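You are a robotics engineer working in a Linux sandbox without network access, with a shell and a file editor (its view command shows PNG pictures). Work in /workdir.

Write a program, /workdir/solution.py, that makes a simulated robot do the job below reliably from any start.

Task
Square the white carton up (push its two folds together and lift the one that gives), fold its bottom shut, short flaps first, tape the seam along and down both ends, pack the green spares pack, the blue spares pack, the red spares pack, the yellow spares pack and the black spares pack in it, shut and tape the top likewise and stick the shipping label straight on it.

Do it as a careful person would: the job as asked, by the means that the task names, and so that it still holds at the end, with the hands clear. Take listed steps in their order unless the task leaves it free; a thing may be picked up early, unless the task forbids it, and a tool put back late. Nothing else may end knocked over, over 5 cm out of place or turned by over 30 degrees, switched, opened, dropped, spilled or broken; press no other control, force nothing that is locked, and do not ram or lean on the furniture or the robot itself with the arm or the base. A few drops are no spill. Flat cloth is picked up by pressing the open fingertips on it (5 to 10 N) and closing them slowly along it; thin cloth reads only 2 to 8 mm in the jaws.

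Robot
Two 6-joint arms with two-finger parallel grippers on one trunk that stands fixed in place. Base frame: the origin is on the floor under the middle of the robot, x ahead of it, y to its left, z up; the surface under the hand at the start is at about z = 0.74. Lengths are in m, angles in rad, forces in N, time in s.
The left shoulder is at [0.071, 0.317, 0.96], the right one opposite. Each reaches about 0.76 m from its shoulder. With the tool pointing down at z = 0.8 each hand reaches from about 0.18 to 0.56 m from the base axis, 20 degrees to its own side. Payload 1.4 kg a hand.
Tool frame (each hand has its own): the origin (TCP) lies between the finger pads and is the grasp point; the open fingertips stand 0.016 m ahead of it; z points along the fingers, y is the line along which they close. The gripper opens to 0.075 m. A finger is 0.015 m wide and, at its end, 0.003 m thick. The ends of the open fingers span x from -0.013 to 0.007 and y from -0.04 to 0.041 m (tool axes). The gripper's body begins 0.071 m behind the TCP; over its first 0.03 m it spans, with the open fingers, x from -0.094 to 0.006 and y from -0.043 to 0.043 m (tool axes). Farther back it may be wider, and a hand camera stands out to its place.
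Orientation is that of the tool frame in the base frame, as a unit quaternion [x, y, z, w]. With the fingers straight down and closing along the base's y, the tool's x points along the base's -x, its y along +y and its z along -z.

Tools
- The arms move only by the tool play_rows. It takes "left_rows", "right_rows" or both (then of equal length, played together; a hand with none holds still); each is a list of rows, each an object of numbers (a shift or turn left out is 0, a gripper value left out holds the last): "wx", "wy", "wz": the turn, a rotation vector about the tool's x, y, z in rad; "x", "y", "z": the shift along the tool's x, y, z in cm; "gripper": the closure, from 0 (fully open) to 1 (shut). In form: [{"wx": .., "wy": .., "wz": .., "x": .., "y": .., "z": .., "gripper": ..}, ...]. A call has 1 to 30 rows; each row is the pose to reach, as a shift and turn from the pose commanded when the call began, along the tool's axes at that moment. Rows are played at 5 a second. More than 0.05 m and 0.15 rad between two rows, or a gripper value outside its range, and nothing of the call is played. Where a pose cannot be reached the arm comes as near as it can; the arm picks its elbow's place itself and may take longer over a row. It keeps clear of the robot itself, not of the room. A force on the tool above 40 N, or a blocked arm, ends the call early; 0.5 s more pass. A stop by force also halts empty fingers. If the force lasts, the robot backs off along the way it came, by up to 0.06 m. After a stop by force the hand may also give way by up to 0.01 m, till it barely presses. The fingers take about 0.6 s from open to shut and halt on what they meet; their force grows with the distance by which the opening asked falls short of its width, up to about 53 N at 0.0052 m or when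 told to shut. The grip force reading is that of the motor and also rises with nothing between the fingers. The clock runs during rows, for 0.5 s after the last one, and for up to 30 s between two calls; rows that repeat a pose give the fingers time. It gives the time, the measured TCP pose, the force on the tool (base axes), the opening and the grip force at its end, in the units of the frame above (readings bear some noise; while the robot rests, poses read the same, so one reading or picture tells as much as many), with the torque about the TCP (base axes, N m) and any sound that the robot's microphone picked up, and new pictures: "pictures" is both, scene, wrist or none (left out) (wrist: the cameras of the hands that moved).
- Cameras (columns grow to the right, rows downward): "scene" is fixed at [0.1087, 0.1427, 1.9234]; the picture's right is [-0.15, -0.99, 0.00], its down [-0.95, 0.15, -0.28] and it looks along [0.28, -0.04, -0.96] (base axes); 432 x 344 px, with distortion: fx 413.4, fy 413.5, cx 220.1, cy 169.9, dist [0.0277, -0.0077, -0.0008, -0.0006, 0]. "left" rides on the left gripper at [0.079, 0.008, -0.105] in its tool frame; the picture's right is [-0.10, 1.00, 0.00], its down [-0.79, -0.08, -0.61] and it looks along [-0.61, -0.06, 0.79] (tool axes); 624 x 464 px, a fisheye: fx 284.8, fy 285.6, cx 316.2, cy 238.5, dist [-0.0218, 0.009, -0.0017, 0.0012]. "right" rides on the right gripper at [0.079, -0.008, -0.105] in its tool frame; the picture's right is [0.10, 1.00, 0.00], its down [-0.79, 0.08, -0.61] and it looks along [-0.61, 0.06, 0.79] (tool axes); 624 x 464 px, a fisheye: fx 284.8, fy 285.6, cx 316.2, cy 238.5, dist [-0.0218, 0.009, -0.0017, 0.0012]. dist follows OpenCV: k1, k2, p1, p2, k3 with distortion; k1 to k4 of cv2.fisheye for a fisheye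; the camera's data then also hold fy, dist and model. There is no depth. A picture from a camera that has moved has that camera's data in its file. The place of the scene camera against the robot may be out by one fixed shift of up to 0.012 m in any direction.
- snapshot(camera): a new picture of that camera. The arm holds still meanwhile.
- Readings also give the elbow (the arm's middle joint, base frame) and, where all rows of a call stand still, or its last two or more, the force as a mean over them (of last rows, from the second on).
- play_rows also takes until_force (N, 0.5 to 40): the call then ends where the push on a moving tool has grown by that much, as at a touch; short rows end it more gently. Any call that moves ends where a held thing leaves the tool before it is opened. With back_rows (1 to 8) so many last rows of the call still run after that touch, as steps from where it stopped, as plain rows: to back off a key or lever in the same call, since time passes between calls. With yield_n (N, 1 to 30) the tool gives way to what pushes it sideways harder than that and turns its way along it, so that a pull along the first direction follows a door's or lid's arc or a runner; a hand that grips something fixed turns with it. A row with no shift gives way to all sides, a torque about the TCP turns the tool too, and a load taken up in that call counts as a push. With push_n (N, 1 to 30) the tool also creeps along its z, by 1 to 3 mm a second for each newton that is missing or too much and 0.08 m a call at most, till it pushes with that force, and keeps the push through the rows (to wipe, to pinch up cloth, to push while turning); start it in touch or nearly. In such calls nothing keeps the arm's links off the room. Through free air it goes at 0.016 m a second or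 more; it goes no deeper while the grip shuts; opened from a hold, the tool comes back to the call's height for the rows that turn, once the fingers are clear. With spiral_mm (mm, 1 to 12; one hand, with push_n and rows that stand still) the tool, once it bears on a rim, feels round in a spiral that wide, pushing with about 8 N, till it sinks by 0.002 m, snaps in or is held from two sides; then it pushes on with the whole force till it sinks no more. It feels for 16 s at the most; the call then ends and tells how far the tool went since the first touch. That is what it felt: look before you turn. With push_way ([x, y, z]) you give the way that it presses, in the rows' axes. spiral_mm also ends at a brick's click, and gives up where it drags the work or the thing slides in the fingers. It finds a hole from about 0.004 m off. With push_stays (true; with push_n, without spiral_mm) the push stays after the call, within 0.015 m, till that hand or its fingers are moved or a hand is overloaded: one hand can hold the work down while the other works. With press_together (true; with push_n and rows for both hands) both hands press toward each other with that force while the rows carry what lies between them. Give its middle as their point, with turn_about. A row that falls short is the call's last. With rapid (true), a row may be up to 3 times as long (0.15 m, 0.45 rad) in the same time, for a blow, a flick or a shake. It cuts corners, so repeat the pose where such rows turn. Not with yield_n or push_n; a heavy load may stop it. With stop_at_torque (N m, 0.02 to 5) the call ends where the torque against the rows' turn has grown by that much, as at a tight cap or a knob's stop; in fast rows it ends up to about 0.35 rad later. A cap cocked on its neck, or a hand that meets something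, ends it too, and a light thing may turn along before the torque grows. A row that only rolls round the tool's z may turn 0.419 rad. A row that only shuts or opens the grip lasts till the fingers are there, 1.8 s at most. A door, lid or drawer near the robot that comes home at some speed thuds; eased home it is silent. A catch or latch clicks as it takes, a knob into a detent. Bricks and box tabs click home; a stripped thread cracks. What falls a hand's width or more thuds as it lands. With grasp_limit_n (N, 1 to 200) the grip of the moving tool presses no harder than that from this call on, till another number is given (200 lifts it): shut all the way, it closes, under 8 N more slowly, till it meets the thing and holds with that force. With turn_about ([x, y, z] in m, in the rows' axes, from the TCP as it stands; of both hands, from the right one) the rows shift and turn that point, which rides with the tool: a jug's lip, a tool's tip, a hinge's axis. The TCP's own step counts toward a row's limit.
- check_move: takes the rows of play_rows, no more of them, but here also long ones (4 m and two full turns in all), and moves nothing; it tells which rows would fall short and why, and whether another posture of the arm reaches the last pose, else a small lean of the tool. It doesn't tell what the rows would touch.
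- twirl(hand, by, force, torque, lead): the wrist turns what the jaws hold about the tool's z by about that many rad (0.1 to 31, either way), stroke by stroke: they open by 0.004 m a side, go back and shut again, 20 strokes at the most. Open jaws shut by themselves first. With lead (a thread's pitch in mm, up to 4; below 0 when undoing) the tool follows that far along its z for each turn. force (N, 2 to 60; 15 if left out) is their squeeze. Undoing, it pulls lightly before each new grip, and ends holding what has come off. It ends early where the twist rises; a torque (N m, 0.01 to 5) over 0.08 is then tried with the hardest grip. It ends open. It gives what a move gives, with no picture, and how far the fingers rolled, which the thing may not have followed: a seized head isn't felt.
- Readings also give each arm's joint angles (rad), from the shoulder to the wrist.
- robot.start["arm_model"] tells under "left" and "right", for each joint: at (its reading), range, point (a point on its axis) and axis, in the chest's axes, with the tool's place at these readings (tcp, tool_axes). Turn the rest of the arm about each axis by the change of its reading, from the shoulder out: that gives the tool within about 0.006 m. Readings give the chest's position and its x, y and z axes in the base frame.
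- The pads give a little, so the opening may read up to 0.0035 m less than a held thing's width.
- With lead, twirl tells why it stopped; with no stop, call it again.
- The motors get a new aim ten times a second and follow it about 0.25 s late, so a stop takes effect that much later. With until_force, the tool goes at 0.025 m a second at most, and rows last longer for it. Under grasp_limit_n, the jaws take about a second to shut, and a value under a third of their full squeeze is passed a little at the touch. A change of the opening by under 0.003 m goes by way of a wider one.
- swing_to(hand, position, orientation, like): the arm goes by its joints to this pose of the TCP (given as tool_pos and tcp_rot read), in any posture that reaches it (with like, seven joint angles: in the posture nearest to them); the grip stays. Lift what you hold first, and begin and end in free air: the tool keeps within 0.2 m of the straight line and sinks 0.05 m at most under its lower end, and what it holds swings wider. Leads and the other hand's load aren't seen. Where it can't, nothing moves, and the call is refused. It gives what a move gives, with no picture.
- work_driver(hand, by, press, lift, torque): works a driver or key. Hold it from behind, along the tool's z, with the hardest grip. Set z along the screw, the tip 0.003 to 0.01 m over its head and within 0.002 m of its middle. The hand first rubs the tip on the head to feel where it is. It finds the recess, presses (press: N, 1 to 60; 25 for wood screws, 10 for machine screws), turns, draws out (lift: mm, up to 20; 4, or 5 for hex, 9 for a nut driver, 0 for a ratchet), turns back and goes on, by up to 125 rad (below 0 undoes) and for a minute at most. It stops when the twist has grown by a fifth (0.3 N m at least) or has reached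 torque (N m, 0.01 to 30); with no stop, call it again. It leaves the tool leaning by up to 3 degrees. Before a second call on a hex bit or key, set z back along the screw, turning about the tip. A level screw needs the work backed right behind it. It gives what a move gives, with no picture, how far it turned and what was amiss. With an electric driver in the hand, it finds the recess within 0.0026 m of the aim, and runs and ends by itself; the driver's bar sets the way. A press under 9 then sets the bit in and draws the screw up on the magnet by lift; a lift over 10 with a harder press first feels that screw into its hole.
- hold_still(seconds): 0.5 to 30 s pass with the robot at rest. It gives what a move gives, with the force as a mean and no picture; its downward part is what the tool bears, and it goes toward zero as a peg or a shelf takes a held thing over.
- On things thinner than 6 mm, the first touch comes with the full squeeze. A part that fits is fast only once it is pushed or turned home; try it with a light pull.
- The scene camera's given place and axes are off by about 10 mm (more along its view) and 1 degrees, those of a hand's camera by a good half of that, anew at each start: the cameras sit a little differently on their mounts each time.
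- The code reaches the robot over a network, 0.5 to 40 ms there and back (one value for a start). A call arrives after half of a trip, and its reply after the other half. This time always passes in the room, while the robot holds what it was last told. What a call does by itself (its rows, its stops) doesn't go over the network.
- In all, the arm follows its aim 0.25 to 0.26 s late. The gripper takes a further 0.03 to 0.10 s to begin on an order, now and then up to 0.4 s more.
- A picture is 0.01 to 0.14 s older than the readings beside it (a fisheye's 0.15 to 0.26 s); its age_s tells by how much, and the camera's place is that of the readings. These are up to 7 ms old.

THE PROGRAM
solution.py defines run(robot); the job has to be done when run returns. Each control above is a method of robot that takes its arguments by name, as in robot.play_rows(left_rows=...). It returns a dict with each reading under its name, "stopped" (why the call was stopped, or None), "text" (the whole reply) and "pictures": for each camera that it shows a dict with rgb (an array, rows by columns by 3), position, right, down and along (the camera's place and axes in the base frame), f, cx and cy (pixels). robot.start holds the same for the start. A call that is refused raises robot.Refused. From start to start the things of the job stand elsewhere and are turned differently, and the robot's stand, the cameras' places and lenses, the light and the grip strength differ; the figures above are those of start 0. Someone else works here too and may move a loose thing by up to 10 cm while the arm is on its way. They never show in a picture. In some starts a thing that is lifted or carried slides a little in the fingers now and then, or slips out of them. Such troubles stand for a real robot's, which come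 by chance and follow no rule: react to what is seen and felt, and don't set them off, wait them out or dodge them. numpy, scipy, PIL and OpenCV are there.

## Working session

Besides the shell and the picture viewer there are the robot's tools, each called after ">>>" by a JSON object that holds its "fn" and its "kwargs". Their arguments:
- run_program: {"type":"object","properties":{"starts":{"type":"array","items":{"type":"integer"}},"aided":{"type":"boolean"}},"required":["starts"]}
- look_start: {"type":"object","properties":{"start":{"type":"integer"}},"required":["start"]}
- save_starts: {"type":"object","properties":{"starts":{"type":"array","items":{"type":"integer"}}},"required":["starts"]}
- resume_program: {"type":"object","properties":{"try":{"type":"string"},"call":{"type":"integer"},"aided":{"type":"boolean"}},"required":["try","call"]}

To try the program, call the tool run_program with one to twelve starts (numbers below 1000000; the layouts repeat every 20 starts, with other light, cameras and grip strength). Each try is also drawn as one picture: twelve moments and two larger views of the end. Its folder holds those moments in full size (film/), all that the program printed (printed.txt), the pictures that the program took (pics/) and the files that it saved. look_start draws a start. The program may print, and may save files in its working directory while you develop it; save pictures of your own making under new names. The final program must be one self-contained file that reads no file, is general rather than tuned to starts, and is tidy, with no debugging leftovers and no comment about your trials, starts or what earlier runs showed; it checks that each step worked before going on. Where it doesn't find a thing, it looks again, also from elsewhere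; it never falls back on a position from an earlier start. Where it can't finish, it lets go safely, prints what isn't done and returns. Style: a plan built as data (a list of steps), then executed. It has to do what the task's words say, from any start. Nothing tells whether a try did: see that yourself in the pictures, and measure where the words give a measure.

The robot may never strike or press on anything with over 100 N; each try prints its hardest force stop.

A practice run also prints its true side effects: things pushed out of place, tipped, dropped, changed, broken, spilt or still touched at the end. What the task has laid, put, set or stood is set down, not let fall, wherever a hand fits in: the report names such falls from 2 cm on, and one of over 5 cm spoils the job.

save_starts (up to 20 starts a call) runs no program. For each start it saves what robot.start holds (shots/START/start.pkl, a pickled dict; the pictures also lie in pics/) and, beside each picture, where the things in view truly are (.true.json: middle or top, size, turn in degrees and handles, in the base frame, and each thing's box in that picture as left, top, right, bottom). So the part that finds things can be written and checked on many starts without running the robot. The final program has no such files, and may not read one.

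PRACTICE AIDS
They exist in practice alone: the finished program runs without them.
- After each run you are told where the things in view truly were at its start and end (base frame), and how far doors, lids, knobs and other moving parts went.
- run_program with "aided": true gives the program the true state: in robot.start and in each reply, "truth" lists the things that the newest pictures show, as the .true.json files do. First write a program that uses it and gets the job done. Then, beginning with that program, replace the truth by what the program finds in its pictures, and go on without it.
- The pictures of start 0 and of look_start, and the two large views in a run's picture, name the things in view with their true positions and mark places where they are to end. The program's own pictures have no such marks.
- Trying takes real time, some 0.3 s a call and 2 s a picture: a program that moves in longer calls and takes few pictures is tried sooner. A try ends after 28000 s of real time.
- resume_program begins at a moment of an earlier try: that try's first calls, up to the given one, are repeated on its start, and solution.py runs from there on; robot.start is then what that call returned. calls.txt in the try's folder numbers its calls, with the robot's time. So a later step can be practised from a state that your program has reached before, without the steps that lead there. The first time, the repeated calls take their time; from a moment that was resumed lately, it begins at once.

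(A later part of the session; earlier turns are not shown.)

```bash
cd /workdir; cat src/l_carton.py
```

```text
from k_table import *

CLAMP, SPRUNG, TAPED = 8, SPRING * 90, 0.85


def find_tube(job):
    """Find the carton at whatever slant its end walls have; gives that slant."""
    frame = job.carton.frame
    job.eyes.find_carton(others=[Carton(frame)] + [Carton(frame, "tube", slant) for slant in range(10, 106, 5)])
    return job.carton.slant


def back_up(job, style, right_goal):
    """Set the left fingertips beside their fold, just over the table as they feel it; gives that height."""
    left, frame, slant = job.left, job.carton.frame, job.carton.slant
    job.eyes.confirm_carton(*job.arms)
    job.move({left: [backing(frame, slant, 0.008, 0, style, push=-UP * force) for force in (0, 6)], job.right: right_goal}, speed=0.05, rest=1)
    level = left.where(left.goal.point)[2] - TABLE + 0.0025
    if level > 0.009:
        raise Trouble("the left fingertips have not got down beside the fold")
    job.move({left: backing(frame, slant, 0.008, level, style)})
    return level


def squeeze(job, pose, frame, level, styles, way):
    """Push the two folds toward each other, through a list of slants and forces."""
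    pushes = [(slant, unit([0, 0.12, 0.004] - lifted_fold(slant)) * force) for slant, force in way]
    job.move({job.left: [backing(frame, slant, 0, level + 0.007 * ramp(slant, 40, 65), styles[0], push=-Y * push[1]) for slant, push in pushes],
              job.right: [pose(frame, slant, 0, 0, styles[1], push=push) for slant, push in pushes]}, speed=0.04)


def pry_open(job):
    """Push the folds of the flat carton together till the right one gives, and lift it."""
    left, right = job.arms
    first = find_tube(job)
    if first >= 15:
        return
    frame = job.carton.frame
    styles = [job.layout.style(knack, Carton(frame)) for knack in (BACK, PRY)]
    job.go({left: backing(frame, first, 0.008, 0.05, styles[0], grip=1), right: prying(frame, 2, 0.015, 0.05, styles[1], grip=1)})
    level, peak = back_up(job, styles[0], prying(frame, 2, 0.015, 0, styles[1])), 30 if job.retrying else 27
    for way in ([(2, 2), (2, 6)], [(5, 14), (5, peak)], [(8, peak), (15, 18), (25, 12), (40, 8), (60, 6)]):
        squeeze(job, prying, frame, level, styles, way)
    gave = job.reached(0.022, right)
    if gave:
        squeeze(job, prying, frame, level, styles, [(75, 5)])
        job.rig.wait(CREASE_TIME / 2)
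    squeeze(job, prying, frame, level, styles, [(55, 4), (40, 4), (25, 2), (10, 0)])
    job.move({left: backing(frame, 10, 0.015, 0.03, styles[0]), right: prying(frame, 10, 0.025, 0.01, styles[1])}, speed=0.05)
    if not gave:
        raise Trouble("the fold does not give")
    job.things["carton"] = Carton(frame, "tube", 25)


def square_up(job):
    """Open the carton and bend it past square, so that it springs back to square."""
    left, right = job.arms
    pry_open(job)
    first = find_tube(job) - 3
    if first < 10:
        raise Trouble("the carton has fallen flat again")
    frame = job.carton.frame
    styles = [job.layout.style(knack, Carton(frame)) for knack in (BACK, LIFT_FOLD)]
    job.go({left: backing(frame, first, 0.008, 0.05, styles[0], grip=1), right: bending(frame, first, 0.03, 0.03, styles[1], grip=0.4)})
    level = back_up(job, styles[0], bending(frame, first, 0, 0, styles[1]))
    job.rig.grip(0.72, right)
    squeeze(job, bending, frame, level, styles, [(slant, 5) for slant in np.linspace(first, max(first, 65), 4)])
    frame = job.layout.stations["square"].frame
    job.things["carton"] = Carton(frame, "tube", 100)
    squeeze(job, bending, frame, level, [(0, 0)] * 2, [(80, 4), (95, 4)])
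    job.move({right: bending(frame, 100, push=[0, 2, -8])}, speed=0.04)
    job.check_reached("the lifted fold is not between the right fingers", 0.009, right)
    job.move({left: backing(frame, 95, 0.04, 0.04)})
    job.rest(left)
    job.move({right: [bending(frame, slant, push=[0, 2, -8]) for slant in (115, job.overbend)]}, speed=0.06)
    job.rig.wait(CREASE_TIME + 1)
    way = [bending(frame, slant, 0.015, 0.02) for slant in np.linspace(job.overbend + 5, 65, 7)]
    job.move({right: way + [bending(frame, 65, 0.06, 0.04)]}, speed=0.04)
    lack = 90 - find_tube(job)
    job.overbend = min(job.overbend + lack, 142)
    if not -12 < lack < 7:
        raise Trouble("the carton does not stay square")


def clamp(job, slope):
    middle = job.carton.middle
    job.go({arm: clamping(arm, middle, slope, 0.03, grip=0.2) for arm in job.arms})
    job.eyes.confirm_carton(*job.arms)
    job.move({arm: [clamping(arm, middle, slope, 0, force) for force in (0, CLAMP)] for arm in job.arms}, speed=0.04)


def unclamp(job, carton, slope):
    job.things["carton"] = carton
    job.move({arm: [clamping(arm, carton.middle, slope, 0, CLAMP), clamping(arm, carton.middle, slope, 0.03)] for arm in job.arms}, speed=0.04)


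def locate(job, *others):
    """Find the carton as it should be or as one of the others; till its bottom is taped it may be out of square."""
    carton = job.carton
    if carton.stance == "on flaps" and len(carton.raised()) == 4:
        others += tuple(carton.but(slant=90 + skew, frame=carton.frame.then(R=rz(-rad(skew)))) for skew in (5, -5, 10, -10, 16, -16))
    return job.eyes.find_carton(others=others)


def tip_over(job, stance, station):
    """Lift the carton between both hands and give it a quarter turn forward."""
    start, end = job.carton, Carton(job.layout.stations[station].frame, stance)
    if job.retrying:
        locate(job, end)
        start = job.carton
    if start.stance == stance:
        return
    corners = start.middle.local(start.frame(start.solids[0]))
    clamp(job, TURN_FROM)
    way = []
    for share in np.linspace(0, 1, 7):
        height = 0.012 - (corners @ ry(share * np.pi / 2)[2]).min()
        way.append((start.frame.toward(end.frame, share).then(UP * height), TURN_FROM + share * (TURN_TO - TURN_FROM)))
    job.move({arm: [clamping(arm, middle, slope, 0, CLAMP) for middle, slope in way] for arm in job.arms}, speed=0.1, spin=0.45)
    unclamp(job, end, TURN_TO)
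    locate(job, start.but(frame=end.frame))
    if job.carton.stance != stance:
        raise Trouble("the carton has not turned over")


def stands_at(job, station, within):
    ends = [Y * HALF_LENGTH, -Y * HALF_LENGTH]
    return np.linalg.norm(job.carton.frame(ends) - job.layout.stations[station].frame(ends), axis=1).max() < within


def slide(job, station):
    """Slide the carton to another place between both hands."""
    if job.retrying:
        locate(job)
    clamp(job, SLIDING)
    start, end = job.carton, job.carton.but(frame=job.layout.stations[station].frame)
    drag = 1.5 * unit(end.frame.p - start.frame.p)
    job.move({arm: [clamping(arm, carton.middle, SLIDING).but(push=drag - carton.frame.R[:, 1] * arm.side * 2 * CLAMP) for carton in (start, end)]
              for arm in job.arms}, speed=0.05, rest=2)
    unclamp(job, end, SLIDING)
    locate(job)
    if not stands_at(job, station, 0.025):
        raise Trouble("the carton has not got to its place")


def shift(job, station):
    """Carry the open carton by its short flaps to another place, which also sets it square."""
    if job.retrying:
        locate(job)
    start = job.carton
    end = start.but(frame=job.layout.stations[station].frame, slant=90)
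    job.go({arm: hoisting(arm, start, 0.055, grip=0.35) for arm in job.arms})
    job.eyes.confirm_carton(*job.arms)
    job.move({arm: hoisting(arm, start) for arm in job.arms}, speed=0.08)
    job.rig.grip(1, *job.arms)
    if min(arm.width for arm in job.arms) < 0.001:
        raise Trouble("a short flap is not between the fingers")
    job.things["carton"] = end
    job.move({arm: [hoisting(arm, carton, 0.01, push=UP) for carton in (start, end)] + [hoisting(arm, end)] for arm in job.arms}, speed=0.06)
    job.rig.grip(0.6, *job.arms)
    job.move({arm: hoisting(arm, end, 0.055) for arm in job.arms}, speed=0.1)
    locate(job)
    if abs(job.carton.slant - 90) > 6 or not stands_at(job, station, 0.02):
        raise Trouble("the carton does not stand square at its place")


def fetch_back(job, station):
    """On a second try, look for the carton anew and bring it back if it has strayed."""
    if job.retrying:
        locate(job)
        if not stands_at(job, station, 0.02):
            (shift if len(job.carton.raised()) == 4 else slide)(job, station)


def fold_short_flaps(job, station, bend):
    """Bend both short flaps in past level, so that they spring back to about level."""
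    fetch_back(job, station)
    top = job.carton.top
    job.go({arm: folding(arm, top, 0, 0.035, grip=1) for arm in job.arms})
    job.eyes.confirm_carton(*job.arms)
    job.move({arm: [folding(arm, top, 0, 0.015)] + [folding(arm, top, angle, 0, 2) for angle in (*range(15, 121, 15), bend)] for arm in job.arms}, speed=0.04)
    job.carton.flaps.update(left=SPRING * bend, right=SPRING * bend)
    gave = job.reached(0.015, *job.arms)
    job.rig.wait(CREASE_TIME if gave else 0.5)
    job.move({arm: [folding(arm, top, angle) for angle in range(115, 39, -15)] + [folding(arm, top, 35, 0.035)] for arm in job.arms}, speed=0.04)
    if not gave:
        raise Trouble("the short flaps do not give")
    locate(job)


def fold_long_flap(job, flap):
    """Bend a long flap in with the left hand and crease it with the right, which first holds the short flaps down."""
    left, right = job.arms
    carton, top = job.carton, job.carton.top
    style, rests_at = job.layout.style(PINCH[flap]), carton.flaps[flap]
    pinch = lambda *where, **more: pinching(left, top, flap, style, *where, **more)
    if flap == "far":
        job.go({right: sinking(right, top, 0.11, -0.01, grip=0.67), left: pinch(rests_at, 0.07, grip=0.3)})
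        job.eyes.confirm_carton(*job.arms)
        job.move({right: [sinking(right, top, 0.05, -0.01), sinking(right, top, 0.04), sinking(right, top, force=2)]}, speed=0.06)
    else:
        job.go({left: pinch(rests_at, 0.07, grip=0.3)})
    job.move({left: pinch(rests_at)}, speed=0.08)
    job.rig.grip(1, left)
    if left.width < 0.001:
        carton.flaps[flap] = 25 - min(rests_at, 25)
        raise Trouble(f"the {flap} flap is not in the left hand")
    job.move({left: [pinch(angle) for angle in np.linspace(rests_at, 52, 4)[1:]]}, speed=0.05)
    carton.flaps[flap] = 25
    if flap == "far":
        job.move({right: sinking(right, top, 0.085)}, speed=0.08)
        job.move({right: creasing(right, top, flap, 80, 0.05, grip=1), left: pinch(58, push=-2 * UP)}, by_joints=True, speed=0.1)
    elif right.goal.push.any():
        job.move({right: creasing(right, top, "far", 90, 0.065)}, speed=0.08)
    else:
        job.go({right: creasing(right, top, "far", 90, 0.065, grip=1)})
    job.move({right: creasing(right, top, flap, 80, 0.045), left: pinch(81, push=-2 * UP)}, speed=0.08)
    job.move({right: [creasing(right, top, flap, 80, 0.005), creasing(right, top, flap, 80, 0, 6)]}, speed=0.06)
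    job.move({left: pinch(80, 0, 0.003, grip=0.85)}, rest=2)
    job.move({left: pinch(80, 0.05, 0.003)}, speed=0.08)
    job.move({right: creasing(right, top, flap, 90, 0, 12)}, speed=0.05)
    job.check_down(f"the {flap} flap does not lie flat", 0.01, right)
    carton.flaps[flap] = SPRUNG


def hold_seam(job):
    """Press both creased long flaps shut with the left hand."""
    left, right = job.arms
    top = job.carton.top
    job.go({left: straddling(left, top, 0.065, grip=0)})
    job.move({left: [straddling(left, top, up, force) for up, force in ((0.035, 0), (0.02, 7), (0, 12))]}, speed=0.04)
    job.move({left: straddling(left, top, 0, 22), right: right.goal.but(UP * 0.04, push=np.zeros(3))}, speed=0.05)
    job.check_down("the long flaps do not stay shut", 0.005, left)
    job.carton.flaps = dict.fromkeys(FLAP_WAYS, 90)


def fold_long_flaps(job, station):
    """Fold and crease the long flaps, and leave the left hand holding them shut."""
    fetch_back(job, station)
    for flap in PINCH:
        if job.carton.flaps[flap] < SPRUNG:
            fold_long_flap(job, flap)
    hold_seam(job)


def stand_by(job, style, gun_goals):
    """Take the left hand out of the tape gun's way."""
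    swept = np.vstack([job.planner.posed(job.right, goal) for goal in gun_goals])
    waiting = lambda *spot: [dabbing(job.left, np.array(spot), style, grip=1)]
    spot = job.planner.choose(job.left, "wait", product((0.4, 0.33, 0.26), (0.35, 0.45, 0.55), (1.0, 0.94)), waiting, partner=swept)
    job.go({job.left: waiting(*spot)[0]})


def roll(job, way, **pace):
    """Run the gun along a way, while the left hand bears against its push."""
    goals, brace = taping(job.carton, way, job.tape_aside), job.left.goal
    job.move({job.right: goals, job.left: [brace.but(push=brace.push * UP - 0.6 * goal.push * [1, 1, 0]) for goal in goals]}, **pace)


def in_gun_reach(job):
    return min(map(job.right.margin, taping(job.carton, TAPE_START + TAPE_UP + TAPE_DOWN + TAPE_CUT))) > -0.04


def tape_seam(job, station):
    """Run the tape gun up the right end, along the seam and down the left end, while the left hand holds the carton."""
    left, right = job.arms
    if job.retrying:
        job.carton.flaps.update(far=SPRUNG, near=SPRUNG)
        if job.eyes.taped(locate(job)) > TAPED:
            job.carton.flaps.update(far=90, near=90)
            return
        fetch_back(job, station)
        if not in_gun_reach(job):
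            slide(job, station)
        ready_gun(job)
        hold_seam(job)
    else:
        job.tape_aside = 0
    job.eyes.find_carton([right])
    carton, top = job.carton, job.carton.top
    if not in_gun_reach(job):
        raise Trouble("the carton has crept out of the tape gun's reach")
    along, *style = job.layout.style(ANCHOR)
    over, *anchor = anchoring(left, carton, along, *style)
    job.take(right, "gun", TAPING_GRASPS[carton.stance])
    job.go({right: taping(carton, TAPE_START)[0]}, speed=0.16, rest=2)
    roll(job, TAPE_STICK, speed=0.04, rest=3)
    roll(job, TAPE_UP, speed=0.03)
    if not job.reached(0.03, right):
        roll(job, TAPE_UP[3:4], speed=0.08)
        raise Trouble("the tape gun does not roll along the seam")
    job.move({left: [straddling(left, top, 0.03), straddling(left, top, 0.04, out=0.14)]}, speed=0.08)
    stand_by(job, style, taping(carton, [(0.08, 0.014, lean, 0, 0) for lean in range(30, -61, -15)]))
    job.move({right: taping(carton, TAPE_ON, job.tape_aside)}, speed=0.05)
    job.go({left: over})
    job.move({left: anchor}, speed=0.04)
    roll(job, TAPE_DOWN + TAPE_EASE, speed=0.02)
    job.move({left: over}, speed=0.04)
    stand_by(job, style, taping(carton, TAPE_EASE + TAPE_CUT))
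    job.move({right: taping(carton, TAPE_CUT)}, speed=0.05)
    job.put(right)
    if job.eyes.taped(locate(job)) <= TAPED:
        job.tape_aside = -job.tape_aside or 0.008
        raise Trouble("the tape does not cover the seam and both ends")
```

```bash
cd /workdir; cat src/h_poses.py src/i_layout.py
```

```text
from f_plan import *

CARRY_GRASPS = [Frame([0.03, 0, ROLL[2]], ry(-rad(tilt)) @ DOWN) for tilt in (0, 15, 30)]
TAPING_GRASPS = {stance: Frame([0.045, 0, ROLL[2]], ry(rad(tilt)) @ rz(np.pi) @ DOWN) for stance, tilt in (("on flaps", 10), ("upright", 0))}
TAPING_AIMS = {"on flaps": 0.004, "upright": -0.007}
FAR_TILTS = (0, 15, 30, 45)
SPRING, CREASE_TIME = 0.61, 10
TURN_FROM, TURN_TO, SLIDING = np.array([(113, 53), (203, 53), (165, 14)])
FLOOR = 0.009
BERTHS = {"green": (0.035, 0.035, 0, 12), "blue": (0.035, -0.06, 0, 12), "red": (-0.024, -0.053, 0, 0),
          "yellow": (-0.024, 0.023, 0, 0), "black": (-0.024, 0.008, PACKS["yellow"][2], 0)}
SPARE_BERTHS = [(x, y, 0, lean) for x, lean in ((0.035, 12), (-0.024, 0), (0.015, 6), (-0.005, 0)) for y in np.arange(-0.06, 0.061, 0.015)]
LABEL_SPOT, LABEL_PINCH, LABEL_TILT = -0.042, -0.041, 27

# The way of the fingertips that hold the label: along it and over it, from where they are when it lies flat.
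LABEL_PEEL = [(-0.016, 0.005), (-0.046, 0.015), (-0.056, 0.05), (-0.04, 0.13)]
LABEL_LAY = [(0.021, 0.12), (0.021, 0.075), (0.016, 0.05), (0.006, 0.025), (0, 0.006)]
DANGLING_LABEL = np.array([[x, y, z] for x, z in ((0.03, -0.02), (0.055, -0.045), (0.07, -0.07)) for y in (-0.025, 0.025)])

# The roller's way: along the seam, height over the top, the gun's lean, push along the seam, push down.
TAPE_START = [(-0.17, -0.056, 10, 0, 0)]
TAPE_STICK = [(-0.14, -0.056, 15, 0, 0), (-0.136, -0.056, 15, 7, 0)]
TAPE_UP = [(-0.136, -0.013, 15, 7, 0), (-0.138, -0.01, 15, 0, 0), (-0.142, 0.004, 15, 0, 0), (-0.134, 0.025, 15, 0, 0), (-0.108, 0.026, 15, 0, 0),
           (-0.108, 0.014, 15, 0, 7), (-0.06, 0.014, 15, 0, 7), (0, 0.014, 25, 0, 6.5), (0.03, 0.014, 32, 0, 6.5)]
TAPE_ON = [(0.06, 0.014, 0, 1, 7), (0.085, 0.014, -62, 1.5, 6)]
TAPE_DOWN = [(0.11, 0.014, -62, 2.5, 6), (0.114, 0.022, -60, 0, 0), (0.142, 0.018, -56, 0, 0), (0.146, -0.012, -54, 0, 0),
             (0.136, -0.012, -54, -8, 0), (0.136, -0.02, -54, -8, 2), (0.136, -0.058, -54, -8, 2)]
TAPE_EASE = [(0.143, -0.058, -54, 0, 0)]
TAPE_CUT = [(0.16, -0.058, -30, 0, 0), (0.24, -0.04, -16, 0, 0)]


def aimed(frame, spot, R, point=TIP, push=(0, 0, 0), grip=None):
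    return Goal(frame(spot), frame.R @ R, point, frame.R @ push, grip)


def inward(arm, pitch, lean, camera):
    """Tool axes: the fingers pitched forward from straight up, then leaned toward the other arm, the camera inside (1) or outside (-1)."""
    way, across = ry(rad(pitch))[:, 2], -Y * arm.side
    c, s = np.cos(rad(lean)), np.sin(rad(lean))
    return axes(way * c + across * s, camera * (across * c - way * s))


def outward(arm, spot, tilt, lean=0, roll=0):
    """Tool axes: the fingers down, tilted away from the shoulder, leaned sideways and rolled."""
    x, y, _ = spot - arm_base(arm.hand)
    return rz(np.arctan2(y, x)) @ ry(-rad(tilt)) @ rx(rad(lean)) @ DOWN @ rz(rad(roll))


def holding(frame, grasp, up=0.0, grip=None):
    return Goal(frame(grasp.p) + UP * up, frame.R @ grasp.R, grip=grip)


def pack_grasps(pack, tilts=(0, 8, -8, 15, -15, 22, -22)):
    """Grasps by a pack's top, the more central and upright ones first."""
    length, _, height = pack.size
    ways = sorted(product((0, 0.2, -0.2, 0.36, -0.36), tilts, (0, np.pi)), key=lambda way: abs(way[0]) + abs(way[1]) / 60)
    return [Frame([share * length, 0, height - 0.003], rz(turn) @ ry(rad(tilt)) @ DOWN) for share, tilt, turn in ways]


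def stowing(carton, pack, berth, grasp):
    """From over the open flaps down to a pack's berth, where those by the far wall lean a little toward the robot."""
    x, y, z, lean = berth
    low = FLOOR + z + pack.width / 2 * np.sin(rad(lean))
    return [holding(carton.frame.then([x, y, height], ry(-rad(angle)) @ rz(-np.pi / 2)), grasp)
            for height, angle in ((0.22, 14), (0.13, lean), (0.07, lean), (low, lean))]


def beside_fold(side, lean, slew, tilt):
    """Tool axes: the fingers down, leaned toward the carton, slewed, and tilted away from the robot."""
    return rz(side * rad(slew)) @ rx(-side * rad(lean)) @ ry(-rad(tilt)) @ DOWN


def backing(frame, slant, out=0.0, up=0.0, style=(0, 0), **more):
    """The lower edge of the left fingertips against the fold that stays on the table."""
    return aimed(frame, [0, 0.124 + out, up], beside_fold(1, np.interp(slant, [40, 95], [35, 48]), *style), TIP + Y * 0.003, **more)


def lifted_fold(slant):
    return np.array([0, -0.12 - 0.17 * np.cos(rad(slant)), 0.004 + 0.17 * np.sin(rad(slant))])


def prying(frame, slant, out=0.0, up=0.0, style=(0, 0), **more):
    """The back of a right finger against the fold that gives; not leaned at first, so that it bears on the upper layer."""
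    lean = np.interp(slant, [8, 65], [0, 20])
    return aimed(frame, lifted_fold(slant) + [-0.005, -out, up], beside_fold(-1, lean, *style), [0.005, 0.0045, 0.009 - lean / 5000], **more)


def bending(frame, slant, out=0.0, up=0.0, style=(0, 0), **more):
    """The right fingers, a little apart, round the lifted fold."""
    return aimed(frame, lifted_fold(slant) + [0, -out, up], beside_fold(-1, min(45, 88 - slant / 2), *style), [0, -0.002, 0.008], **more)


def clamping(arm, middle, slope, out=0.0, force=0.0, grip=None):
    """Spread fingertips against the middle of an end wall; for lifting they lean far enough for their pads to bear."""
    return aimed(middle, Y * arm.side * (HALF_LENGTH + 0.005 + out), inward(arm, *slope, 1), push=-Y * arm.side * force, grip=grip)


def hoisting(arm, carton, up=0.0, **more):
    """The fingers either side of the hand's own short flap, which stands up."""
    return aimed(carton.top.then(Y * arm.side * HALF_LENGTH, carton.skew), UP * (0.064 + up), ry(rad(143)), (0, 0, 0), **more)


def on_flap(name, angle, radius, off=0.0):
    """A point on the outside of an upper flap that is bent in by an angle, and that side's normal, in the axes of the top."""
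    way, c, s = FLAP_WAYS[name], np.cos(rad(angle)), np.sin(rad(angle))
    normal = way * c + UP * s
    return way * [HALF_WIDTH, HALF_LENGTH, 0] + UP * SHORT_HINGE * abs(way[1]) + (UP * c - way * s) * radius + normal * off, normal


def folding(arm, top, angle, off=0.0, force=0.0, grip=None):
    """Shut fingertips on the hand's own short flap."""
    spot, normal = on_flap(arm.hand, angle, 0.06, 0.004 + off)
    R = inward(arm, np.interp(angle, [0, 70], [150, 175]), np.interp(angle, [0, 120], [52, 32]), -1)
    return aimed(top, spot, R, push=-normal * force, grip=grip)


def sinking(arm, top, up=0.0, across=-0.036, force=0.0, grip=None):
    """The slanting edges of the right fingers level across both short flaps, clear of the sweep of the far flap."""
    return aimed(top, [across, 0.055, SHORT_HINGE - 0.004 + up], inward(arm, 180, 42, 1), push=-UP * force, grip=grip)


def pinching(arm, top, flap, style, angle, out=0.0, off=0.0, **more):
    """The left fingers round the end of a long flap."""
    R = inward(arm, 180 - FLAP_WAYS[flap][0] * angle, *style)
    return aimed(top, on_flap(flap, angle, 0.064, off)[0] + Y * (0.11 + out), R, (0, 0, 0), **more)


def creasing(arm, top, flap, angle, off=0.0, force=0.0, grip=None):
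    """The shut right fingertips on a long flap."""
    return aimed(top, on_flap(flap, angle, 0.064, SKIN + off)[0] - Y * 0.07, inward(arm, 165, 18, 1), push=-UP * force, grip=grip)


def straddling(arm, top, up=0.0, force=0.0, out=0.0, grip=None):
    """The open left fingers on both long flaps, either side of the seam."""
    return aimed(top, [0, 0.085 + out, SKIN + up], inward(arm, np.interp(up, [0.02, 0.07], [180, 168]), 22, -1), push=-UP * force, grip=grip)


def dabbing(arm, spot, style, up=0.0, force=0.0, grip=None):
    """Shut fingertips on a level face."""
    return Goal(spot + UP * up, outward(arm, spot, *style), TIP, -UP * force, grip)


def anchoring(arm, carton, along, *style):
    """The left fingertips over the near flap, and pressing on it, with the arm reaching across the right one."""
    return [dabbing(arm, carton.top([-0.062, along, SKIN]), style, *key) for key in ((0.03, 0), (0, 0), (0, 13))]


def taping(carton, way, aside=0.0):
    """The gun along a way, aimed off the seam by as much as the arm and the carton give sideways there."""
    grasp = TAPING_GRASPS[carton.stance]
    across = lambda y: aside + TAPING_AIMS[carton.stance] + np.interp(y, [-0.136, 0.03, 0.085, 0.136], [0.004, 0, -0.005, 0.005])
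    return [aimed(carton.top, [across(y), y, z], axes(-X, rx(rad(lean)) @ -UP) @ grasp.R, grasp.local(ROLLER), [0, along, -down])
            for y, z, lean, along, down in way]


def label_place(top):
    return top.then([LABEL_SPOT, 0, SKIN], rz(np.pi / 2))


def label_pressing(arm, top, along, up=0.0, force=0.0):
    """The left fingertips, spread across the label on the carton."""
    return aimed(label_place(top), [along, 0, up], rz(-np.pi / 2) @ inward(arm, 180, 10, -1), push=-UP * force, grip=closure_for(0.045))


def offered_label(feeder):
    return feeder.frame.then(UP * FEEDER_TOP)


def label_holding(frame, way, tilt, slew, camera, gap=0.0):
    """The right fingertips, this far apart, with the lower one under the near end of a label that lies in this frame."""
    R = ry(rad(tilt)) @ rz(rad(slew)) @ axes(X, -Y * camera)
    return [aimed(frame, [LABEL_PINCH + along, 0, up], R, TIP + Y * camera * gap / 2, grip=closure_for(gap)) for along, up in way]


def label_pinching(frame, tilt, *hold):
    """In under the label's free end, up to it, and shut on it."""
    depth = 0.006 + 0.016 * np.tan(rad(tilt))
    gaps = np.linspace((depth + 0.012) / np.cos(rad(tilt)), 0, 6)
    return (label_holding(frame, [(-0.036, -depth), (0, -depth)], tilt, *hold, gaps[0])
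            + [label_holding(frame, [(0, 0)], tilt, *hold, gap)[0] for gap in gaps])
from h_poses import *


class Knack:
    """A piece of hand work on the carton: keys(arm, carton, *style) gives its telling goals in one of its styles.

    raised names the flaps that stand up meanwhile, and beside(carton) gives the goals of the tape gun meanwhile. The first
    style that leaves enough room is used.
    """

    def __init__(self, hand, what, keys, styles=((),), width=0.0, raised=(), burden=NOTHING, beside=lambda carton: [],
                 touch=("carton",), enough=ROOMY):
        self.hand, self.what, self.keys, self.styles, self.raised, self.beside = hand, what, keys, list(styles), raised, beside
        self.shape, self.touch, self.enough = dict(width=width, burden=burden), touch, enough


def clamp_knacks(slope):
    keys = lambda arm, carton: [clamping(arm, carton.middle, slope, out) for out in (0, 0.03)]
    return [Knack(hand, "clamp the carton", keys, width=0.06) for hand in SIDE]


def pinch_knack(flap, styles, **more):
    keys = lambda arm, carton, *style: [pinching(arm, carton.top, flap, style, *key) for key in ((0, 0), (65, 0), (81, 0), (81, 0.05), (0, 0.07))]
    return Knack("left", f"pinch the {flap} flap", keys, styles, 0.01, **more)


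def tape_knack(stance):
    """Running the tape gun, with an allowance for the way the carton creeps while its flaps are folded."""
    def keys(arm, carton):
        crept = Carton(carton.frame.then(Y * 0.012, rz(-0.04)), stance)
        return taping(crept, TAPE_DOWN[2:4] + TAPE_EASE + TAPE_CUT) + taping(carton, TAPE_START + TAPE_UP[3::5] + TAPE_ON)

    return Knack("right", "run the tape gun", keys, width=0.022, burden=TAPING_GRASPS[stance].inverse().balls(make_gun().balls()))


def stow_knack(pack, berth):
    return Knack("left", "stow a pack", lambda arm, carton, grasp: stowing(carton, pack, berth, grasp)[::-1], zip(pack_grasps(pack)),
                 pack.width + 0.008, tuple(FLAP_WAYS))


def label_knack(feeder):
    def keys(arm, carton, tilt, *hold):
        return (label_pinching(offered_label(feeder), tilt, *hold)[:2] + label_holding(offered_label(feeder), LABEL_PEEL, tilt, *hold)
                + label_holding(label_place(carton.top), [LABEL_LAY[0], LABEL_LAY[-1], (-0.04, 0.012)], LABEL_TILT, *hold))

    styles = [(tilt, slew, camera) for tilt in (25, 35, 45, 55) for slew in sorted(range(-75, 16, 15), key=abs) for camera in (1, -1) if camera * slew >= -45]
    return Knack("right", "handle the label", keys, styles, 0.02, touch=("carton", "feeder"), enough=0.012)


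DAB_STYLES = sorted(product((0, 15, 30), (0, 20, -20, 35, -35), (0, -90, 90)), key=lambda style: np.abs(style) @ [1, 1, 0.3])
FOLD_STYLES = [(0, 0), (10, 0), (-10, 0), (0, 12), (20, 0), (-20, 0), (10, 12), (0, 24), (10, 24), (-30, 0), (20, 32)]
BACK = Knack("left", "back the carton", lambda arm, carton, *style: [backing(carton.frame, *key, style) for key in ((0, 0.01, 0.05), (0, 0.01, 0), (65, 0, 0))],
             FOLD_STYLES)
PRY = Knack("right", "pry the carton", lambda arm, carton, *style: [prying(carton.frame, *key, style) for key in ((2, 0.015, 0.05), (2, 0.015, 0), (75, 0, 0))],
            FOLD_STYLES)
LIFT_FOLD = Knack("right", "lift the fold", lambda arm, carton, *style: [bending(carton.frame, *key, style) for key in ((20, 0.03, 0.03), (20, 0, 0), (65, 0, 0))],
                  FOLD_STYLES, 0.045)
SQUARE = [Knack("left", "back the carton", lambda arm, carton: [backing(carton.frame, 95, out, out) for out in (0, 0.04)]),
          Knack("right", "bend the carton", lambda arm, carton: [bending(carton.frame, 65, 0.06, 0.04), bending(carton.frame, 129)], width=0.02)]
HOIST = [Knack(hand, "lift the carton", lambda arm, carton: [hoisting(arm, carton, up) for up in (0, 0.055)], width=0.05) for hand in SIDE]
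FOLD = [Knack(hand, "fold a short flap", lambda arm, carton: [folding(arm, carton.top, *key) for key in ((0, 0.035), (60,), (124,))],
              raised=("far", "near")) for hand in SIDE]
SINK = Knack("right", "hold the short flaps", lambda arm, carton: [sinking(arm, carton.top, *key) for key in ((0.04,), (0.085,), (0.11, -0.01))], width=0.025)
PINCH = {"far": pinch_knack("far", [(55, 1), (50, 1)], raised=["near"], enough=0.01),
         "near": pinch_knack("near", product((80, 90, 70, 100), (-1, 1)))}
CREASE = Knack("right", "crease the flaps", lambda arm, carton: [creasing(arm, carton.top, flap, 85, off) for flap in PINCH for off in (0, 0.065)])
STRADDLE = Knack("left", "hold the seam", lambda arm, carton: [straddling(arm, carton.top, up) for up in (0, 0.06)], width=JAWS)
TAPE = {stance: tape_knack(stance) for stance in TAPING_GRASPS}
ANCHOR = Knack("left", "hold the carton down", lambda *where: anchoring(*where)[::-2],
               product((0.02, 0.045), (28, 30, 26, 32, 24, 34, 22), (20, 10, 30, 0, -10), (-55, -25)),
               beside=lambda carton: taping(carton, TAPE_ON[-1:] + TAPE_DOWN[::2] + TAPE_DOWN[3:4]), enough=0.013)
PRESS = Knack("left", "press the label", lambda arm, carton: [label_pressing(arm, carton.top, along, 0.03) for along in (0.045, -0.045)], width=0.045)
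SEAL = [PINCH["near"], PINCH["far"], STRADDLE, CREASE, SINK, *FOLD, ANCHOR]
STOW = [stow_knack(make_pack(colour), berth) for colour, berth in BERTHS.items()]

# Where the carton is worked on: its stance there, the work, and the places (x, y, yaw) to choose from.
STATIONS = {
    "square": ("tube", SQUARE + clamp_knacks(TURN_FROM), ((0.42, 0.4, 0.44, 0.38), (0.04, 0, 0.08), (0,))),
    "turn": ("on flaps", clamp_knacks(TURN_TO) + HOIST, ((0.42, 0.4, 0.44), (0, 0.04), (0,))),
    "bottom": ("on flaps", [TAPE["on flaps"]] + SEAL + clamp_knacks(TURN_FROM) + HOIST, ((0.45, 0.43, 0.47, 0.41), (-0.06, -0.08, -0.04, -0.1, -0.02), (4, 0, 10))),
    "pack": ("upright", clamp_knacks(TURN_TO) + HOIST + STOW, ((0.42, 0.4, 0.44), (0.04, 0, 0.08), (0,))),
    "top": ("upright", [TAPE["upright"]] + SEAL + clamp_knacks(SLIDING) + HOIST, ((0.47, 0.45, 0.49, 0.43), (-0.08, -0.06, -0.1, -0.04, -0.01), (4, 0, 10, -6))),
    "label": ("upright", clamp_knacks(SLIDING) + [PRESS], ((0.42, 0.39, 0.45, 0.36, 0.48), (0, 0.04, 0.08, 0.12, 0.16), (0,))),
}


class Layout:
    """Chooses where and in what style the work is done, and keeps the room for it free."""

    def __init__(self, planner):
        self.planner, self.rig, self.things = planner, planner.rig, planner.things
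        self.stations, self.reserved = {}, NOTHING

    def fixtures(self):
        return {name: self.things[name] for name in ("table", "sheet", "feeder")}

    def try_knack(self, knack, carton, things, beat=-1.0):
        """The room that a knack has at a carton, its best style, and balls that outline the arm at it."""
        arm, shut = getattr(self.rig, knack.hand), Carton(carton.frame, carton.stance, shut=90)
        shut.flaps.update(dict.fromkeys(knack.raised, 0))
        shut.hollow = len(knack.raised) == 4
        partner = np.vstack([NOTHING] + [self.planner.posed(self.rig.right, goal, **TAPE[carton.stance].shape) for goal in knack.beside(carton)])
        keys = lambda *style: knack.keys(arm, carton, *style)
        room, style = self.planner.best(arm, knack.styles, keys, beat, knack.enough, touch=knack.touch, things={**things, "carton": shut},
                                        partner=partner, **knack.shape)
        return room, style, [] if style is None else [self.planner.posed(arm, goal, **knack.shape) for goal in keys(*style)]

    def style(self, knack, carton=None):
        style = self.try_knack(knack, carton or self.things["carton"], self.things, TIGHT)[1]
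        if style is None:
            raise Trouble(f"the {knack.hand} hand has no room to {knack.what}")
        return style

    def choose_station(self, name, gun, more_knacks=()):
        """Choose the place that leaves a station's work the most room; gives balls that outline that work."""
        stance, knacks, choices = STATIONS[name]
        fixed, least, needed = self.fixtures(), 0.1 ** 2, None
        for x, y, yaw in product(*choices):
            carton = Carton(standing(x, y, rad(yaw)), stance)
            balls = [carton.frame.balls(carton.balls())]
            lack = min(box_gaps(balls[0], [box for thing in (*fixed.values(), *gun.values()) for box in thing.boxes()]).min() - ROOMY, 0) ** 2
            for knack in (*knacks, *more_knacks):
                if lack < least:
                    things = fixed if knack in (*TAPE.values(), *more_knacks) else {**fixed, **gun}
                    room, _, outlines = self.try_knack(knack, carton, things, knack.enough - np.sqrt(least - lack) - 0.001)
                    lack, balls = lack + max(knack.enough - room, 0) ** 2, balls + outlines * (knack not in TAPE.values())
            if lack < least:
                least, self.stations[name], needed = lack - 1e-5, carton, np.vstack(balls)
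        if needed is None:
            raise Trouble("the table has no room for the work")
        return needed

    def choose_stations(self, **gun):
        """Choose all stations but the last, clear of the tape gun if that is to stay where it lies."""
        flat = self.things["carton"]
        needed = [balls for knack in (BACK, PRY, LIFT_FOLD) for balls in self.try_knack(knack, flat, self.fixtures())[2]]
        before = flat.frame
        for name in list(STATIONS)[:-1]:
            needed.append(self.choose_station(name, gun))
            carton = self.stations[name]
            needed += [before.toward(carton.frame, share).balls(carton.balls()) for share in (0, 0.33, 0.67)]
            before = carton.frame
        needed = np.vstack(needed)
        self.reserved = needed[needed[:, 2] - needed[:, 3] < TABLE + 0.1]

    def spare(self, thing):
        """How far a thing is from the room that the work needs."""
        return box_gaps(self.reserved, thing.boxes()).min()

    def free_places(self, name, xs, ys, yaws, apart, spare):
        """Places on the table where a thing is clear of the others and of the work, the nearest first."""
        thing, table = self.things[name], self.things["table"].frame
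        others, balls = [box for other in self.things if other != name for box in self.things[other].boxes()], thing.balls()
        for x, y, yaw in sorted(product(xs, ys, yaws), key=lambda place: np.hypot(*(thing.frame.p[:2] - place[:2]))):
            frame = standing(x, y, rad(yaw))
            on_table = np.abs(table.local(frame(np.vstack(thing.solids[-3:])))[:, :2] - TABLE_SIZE / 2) < TABLE_SIZE / 2 - 0.02
            if on_table.all() and box_gaps(frame.balls(balls), others).min() > apart and self.spare(thing.moved(frame)) > spare:
                yield frame
```

```bash
cd /workdir; cat src/n_run.py src/dev2.py src/j_job.py
```

```text
from m_label import *

PLAN = [
    ("find the carton", calibrate),
    ("find the other things", survey),
    ("lay the tape gun ready", ready_gun),
    ("move the packs out of the way", make_room),
    ("square the carton up", square_up),
    ("turn the carton bottom up", tip_over, "on flaps", "turn"),
    ("move the carton to where its bottom is shut", shift, "bottom"),
    ("fold the short bottom flaps", fold_short_flaps, "bottom", 132),
    ("fold the long bottom flaps", fold_long_flaps, "bottom"),
    ("tape the bottom", tape_seam, "bottom"),
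    ("lay the carton on its side", tip_over, "on side", "pack"),
    ("stand the carton on its bottom", tip_over, "upright", "pack"),
    *[(f"pack the {colour} spares pack", stow, colour) for colour in PACKS],
    ("move the carton to where its top is shut", shift, "top"),
    ("fold the short top flaps", fold_short_flaps, "top", 124),
    ("fold the long top flaps", fold_long_flaps, "top"),
    ("tape the top", tape_seam, "top"),
    ("move the carton to where it is labelled", slide, "label"),
    ("lay the shipping label on the carton", lay_label),
    ("press the shipping label down", press_label),
    ("put the tape gun back", return_gun),
    ("take the hands clear", Job.let_go),
]
ATTEMPTS = 8


def attempt(job, action, *arguments):
    """Tells whether an action went through."""
    try:
        action(job, *arguments)
    except (Trouble, job.rig.robot.Refused) as trouble:
        print(f"Trouble: {trouble}.")
        return False
    return True


def run(robot):
    job = Job(robot)
    for number, (what, *step) in enumerate(PLAN):
        for tries in range(ATTEMPTS):
            job.retrying = tries > 0
            if attempt(job, *step):
                break
            attempt(job, recover)
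        else:
            print("Not done: " + "; ".join(what for what, *_ in PLAN[number:]) + ".")
            return
    print("The carton is packed, taped and labelled.")
"""development runner: runs steps of PLAN with logging, checkpoints for resume"""
from n_run import *
from dev import Spy,sys,time,pickle,glob,os,traceback
import copy as cp, g_eyes, b_rig, io
def key(r): return np.r_[r['clock']*.0002,r['left_tool_pos'],r['right_tool_pos'],r['left_gripper_width'],r['right_gripper_width']]
def freeze(job):
    r,l,v=job.rig.robot,job.rig.last,job.__dict__.pop('first_views',None); job.rig.robot=job.rig.last=None
    b=pickle.dumps(job); job.rig.robot,job.rig.last,job.first_views=r,l,v; return b
def diff(f,p,yaw,per=360): return '(%+.0f %+.0f %+.1f)'%(*(1000*(f.p[:2]-np.array(p)[:2])),wrap(np.degrees(f.yaw)-yaw,per))
LOG=io.StringIO()
def log(*a): print(*a,file=LOG)
def where(): return next((f'{f.name}:{f.lineno}' for f in traceback.extract_stack()[::-1] if os.path.basename(f.filename)[:2] in('k_','l_','m_','j_') and f.name not in('move','go')),'')
def instrument(S):
    if hasattr(Rig,'_play'): return
    Rig._play,Eyes._misfit,search0,fit0=Rig.play,Eyes.misfit,g_eyes.search,g_eyes.fit
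    def play(g,paths,**k):
        try: g._play(paths,**k)
        finally:
            r=g.last; log(f'#{g.robot.n} t={r["clock"]:.0f} {where()}',*[f'{a.hand[0].upper()} e{((a.where(a.goal.point)-a.goal.spot)*1000).round().astype(int)} F{np.round(r[a.hand+"_contact_force"]).astype(int)} w{a.width*1000:.1f} m{a.margin(a.goal):.2f}' for a in paths],r.get('heard',''),r['stopped'] or '')
    def misfit(e,v,c,*a): m=e._misfit(v,c,*a); log(f'   #{e.rig.robot.n} misfit {m:.3f}',c.stance,c.slant,c.frame.p[:2],'%.1f'%np.degrees(c.frame.yaw)); return m
    def search(*a): r=search0(*a); log('   search %.2f'%r[0],a[1][0][0]); return r
    def fit(v,t,re,*a): r=fit0(v,t,re,*a); LOG.write(f'   fit {r} {len(v)}'+'\n'*(re is CLOSE or len(v)>5)); return r
    taped0=Eyes.taped
    def taped(*a): r=taped0(*a); log('   taped %.2f'%r); return r
    Eyes.taped=taped
    Rig.play,Eyes.misfit,g_eyes.search,g_eyes.fit=play,misfit,search,fit
def state(S,job):
    T=S.T; o=''
    for n,t in job.things.items():
        if n in PACKS and n in T: o+=n[:3]+diff(t.frame,T[n]['centre'],T[n]['yaw'],180)
        if n=='gun' and 'handles' in T.get('red tape gun',{}): o+=' gun'+diff(t.frame,T['red tape gun']['handles'][0],T['red tape gun']['yaw'])
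        if n=='feeder' and 'shipping label' in T: o+=' lab'+diff(t.frame,T['shipping label']['centre'],T['shipping label']['yaw']+90)
        if n=='carton' and t.stance in('on flaps','upright') and 'inside' in T: o+=' box'+diff(t.frame,T['inside']['top'],T['inside']['yaw']+90,180)
    return o+' '+' '.join(''.join(w[0] for w in n.split())+f"={t['now']:.0f}" for n,t in sorted(T.items()) if 'now' in t and t['n']>=S.n-3)
def runner(until=99,extra=None,attempts=1,skip=(),before=None):
    def run(robot):
        S=Spy(robot); S.say=log; instrument(S); marks=[]; first=0
        if robot.start.get('clock',0)>0:
            best=(9,None)
            for f in sorted(glob.glob('/workdir/runs/*/job.pkl'))[-40:]:
                for k,*a in pickle.load(open(f,'rb')):
                    d=np.abs(k-key(robot.start)).max()
                    if d<=best[0]: best=(d,a)
            if best[0]>.003: print('NO MATCH',best[0])
            first,b,S.n,T=best[1]; job=pickle.loads(b); S.T={**T,**S.T}; job.rig.robot=S; [a.__dict__.setdefault('astray',False) for a in job.arms]; job.rig.note(robot.start)
            if 'carton' in job.things and job.carton.stance=='flat': job.carton.slant=2
            job.__dict__.setdefault('fallen',{}); job.__dict__.setdefault('stowed',[])
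            first=[s[0] for s in PLAN].index(first)+1
        else: job=Job(S); job.rig.last=robot.start
        try:
            if before: before(S,job)
            for i,(what,action,*args) in list(enumerate(PLAN))[first:until]:
                if i in skip: continue
                for k in range(attempts):
                    job.retrying=k>0
                    try: action(job,*args); break
                    except Trouble as e:
                        if k==attempts-1: raise
                        print('TROUBLE',S.n,i,e); log('TROUBLE',e); attempt(job,recover)
                marks.append((key(job.rig.last),what,freeze(job),S.n,dict(S.T)))
                log(f'== {i} {what}',state(S,job)); print(S.n,end=' ')
            if extra: extra(S,job)
        except Exception: print('\n',[f'{f.name}:{f.lineno}' for f in traceback.extract_tb(sys.exc_info()[2])][1:],repr(sys.exc_info()[1])[:200])
        finally:
            pickle.dump(marks,open('job.pkl','wb')); pickle.dump(S.log,open('log.pkl','wb')); open('trace.txt','w').write(LOG.getvalue()); print('t',job.rig.last['clock'],'real',round(time.time()-S.t0))
    return run
from g_eyes import *
from i_layout import *

HOVER, LIFT = 0.075, 0.035


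class Job:
    """What the steps work with: the arms, the eyes, what is known of the table, and picking and placing."""

    def __init__(self, robot):
        self.rig, self.things = Rig(robot), {}
        self.left, self.right = self.arms = self.rig.arms
        self.planner = Planner(self.rig, self.things)
        self.eyes, self.layout = Eyes(self.planner), Layout(self.planner)
        self.held, self.fallen, self.stowed = {}, {}, []
        self.first_views, self.gun_home = [], None
        self.retrying, self.overbend, self.tape_aside = False, 129, 0

    @property
    def carton(self):
        return self.things["carton"]

    def move(self, goals, **pace):
        self.rig.move(goals, **pace)

    def go(self, goals, **scene):
        self.planner.go(goals, **scene)

    def rest(self, *arms):
        """Take arms to their own sides, a single one farther out if the other is in the way."""
        goals = {arm: at_rest(arm) for arm in arms if not np.allclose(arm.goal.p, at_rest(arm).p)}
        if len(goals) == 1:
            arm, = goals
            goals[arm] = at_rest(arm, *self.planner.best(arm, zip((0, 0.1, 0.2)), lambda out: [at_rest(arm, out)], enough=0.02)[1])
        if goals:
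            self.go(goals)

    def reached(self, within, *arms):
        return all(np.linalg.norm(arm.where(arm.goal.point) - arm.goal.spot) < within for arm in arms)

    def check_reached(self, what, within, *arms):
        if not self.reached(within, *arms):
            raise Trouble(what)

    def check_down(self, what, within, arm):
        if (arm.where(arm.goal.point) - arm.goal.spot)[2] > within:
            raise Trouble(what)

    def check_grip(self, arm, name, width):
        if abs(arm.width + 0.001 - width) > 0.005:
            raise Trouble(f"the {name} is not in the {arm.hand} hand")

    def usable(self, arm, name, frame, grasps, room=0.008, **more):
        """The grasps in which the hand can take or leave a thing at a place, with any more things about."""
        thing = self.things[name]
        others = {other: self.things[other] for other in self.things if other != name}
        gap = self.planner.gauge(arm, [name], {**others, **more}, (), width=min(thing.width + 0.024, JAWS))
        return (grasp for grasp in grasps if self.planner.rate(arm, [holding(frame, grasp, up) for up in np.linspace(0, HOVER, 4)], gap, room) > room)

    def take(self, arm, name, grasp):
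        thing = self.things[name]
        self.go({arm: holding(thing.frame, grasp, HOVER, closure_for(thing.width + 0.024))})
        self.eyes.confirm(arm, name)
        self.move({arm: [holding(thing.frame, grasp, up) for up in (LIFT, 0)]}, speed=0.08)
        self.rig.grip(1, arm)
        self.check_grip(arm, name, thing.width)
        self.held[arm] = name, self.things.pop(name), grasp
        arm.load, arm.burden = (thing.weight, grasp.local(thing.centre)), grasp.inverse().balls(thing.balls())
        self.move({arm: holding(thing.frame, grasp, LIFT)}, speed=0.08)
        self.check_grip(arm, name, thing.width)

    def part_with(self, arm, frame):
        name, thing, _ = self.held.pop(arm)
        self.things[name], thing.frame = thing, frame
        arm.load, arm.burden = None, NOTHING

    def put(self, arm, frame=None):
        """Set down what the hand holds, at a place or where it was taken."""
        _, thing, grasp = self.held[arm]
        frame = frame or thing.frame
        self.go({arm: holding(frame, grasp, LIFT)}, speed=0.16)
        self.move({arm: holding(frame, grasp)}, speed=0.05)
        self.part_with(arm, frame)
        self.rig.grip(closure_for(thing.width + 0.024), arm)
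        self.move({arm: holding(frame, grasp, HOVER)}, speed=0.1)

    def carry(self, arm, name, places, grasps):
        """Carry a thing to the first of these places that can be reached with it; tells whether there is one."""
        grasps = list(self.usable(arm, name, self.things[name].frame, grasps))
        for frame in places if grasps else ():
            for grasp in self.usable(arm, name, frame, grasps):
                self.rest(self.rig.other(arm))
                self.take(arm, name, grasp)
                self.put(arm, frame)
                return True
        return False

    def way_out(self, arm):
        ways = [UP * 0.04 * up - arm.goal.R[:, 2] * 0.04 * back + Y * 0.04 * arm.side * out for up, back, out in product((1, 0), repeat=3)]
        return arm.goal.but(*self.planner.best(arm, zip(ways), lambda way: [arm.goal.but(way)])[1])

    def let_go(self):
        """Back off whatever the hands touch, set down what they hold and go to rest."""
        for arm in self.arms:
            if arm in self.held and abs(arm.width - self.held[arm][1].width) > 0.006:
                (name, _, grasp), (p, R) = self.held[arm], arm.pose()
                fallen = Frame(p, R @ grasp.R.T).then(-grasp.p)
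                self.part_with(arm, standing(*fallen.p[:2], fallen.yaw))
                self.fallen[name] = arm
            if arm not in self.held:
                arm.burden = NOTHING
        touching = [arm for arm in self.arms if arm not in self.held and self.planner.gauge(arm)(arm.q) < 0.01]
        if touching:
            self.move({arm: Goal(*arm.pose(), grip=closure_for(arm.width + 0.008)) for arm in touching}, rest=2)
            self.move({arm: self.way_out(arm) for arm in touching}, speed=0.05)
        for arm in list(self.held):
            self.rest(self.rig.other(arm))
            self.put(arm)
        self.rest(*self.arms)
```

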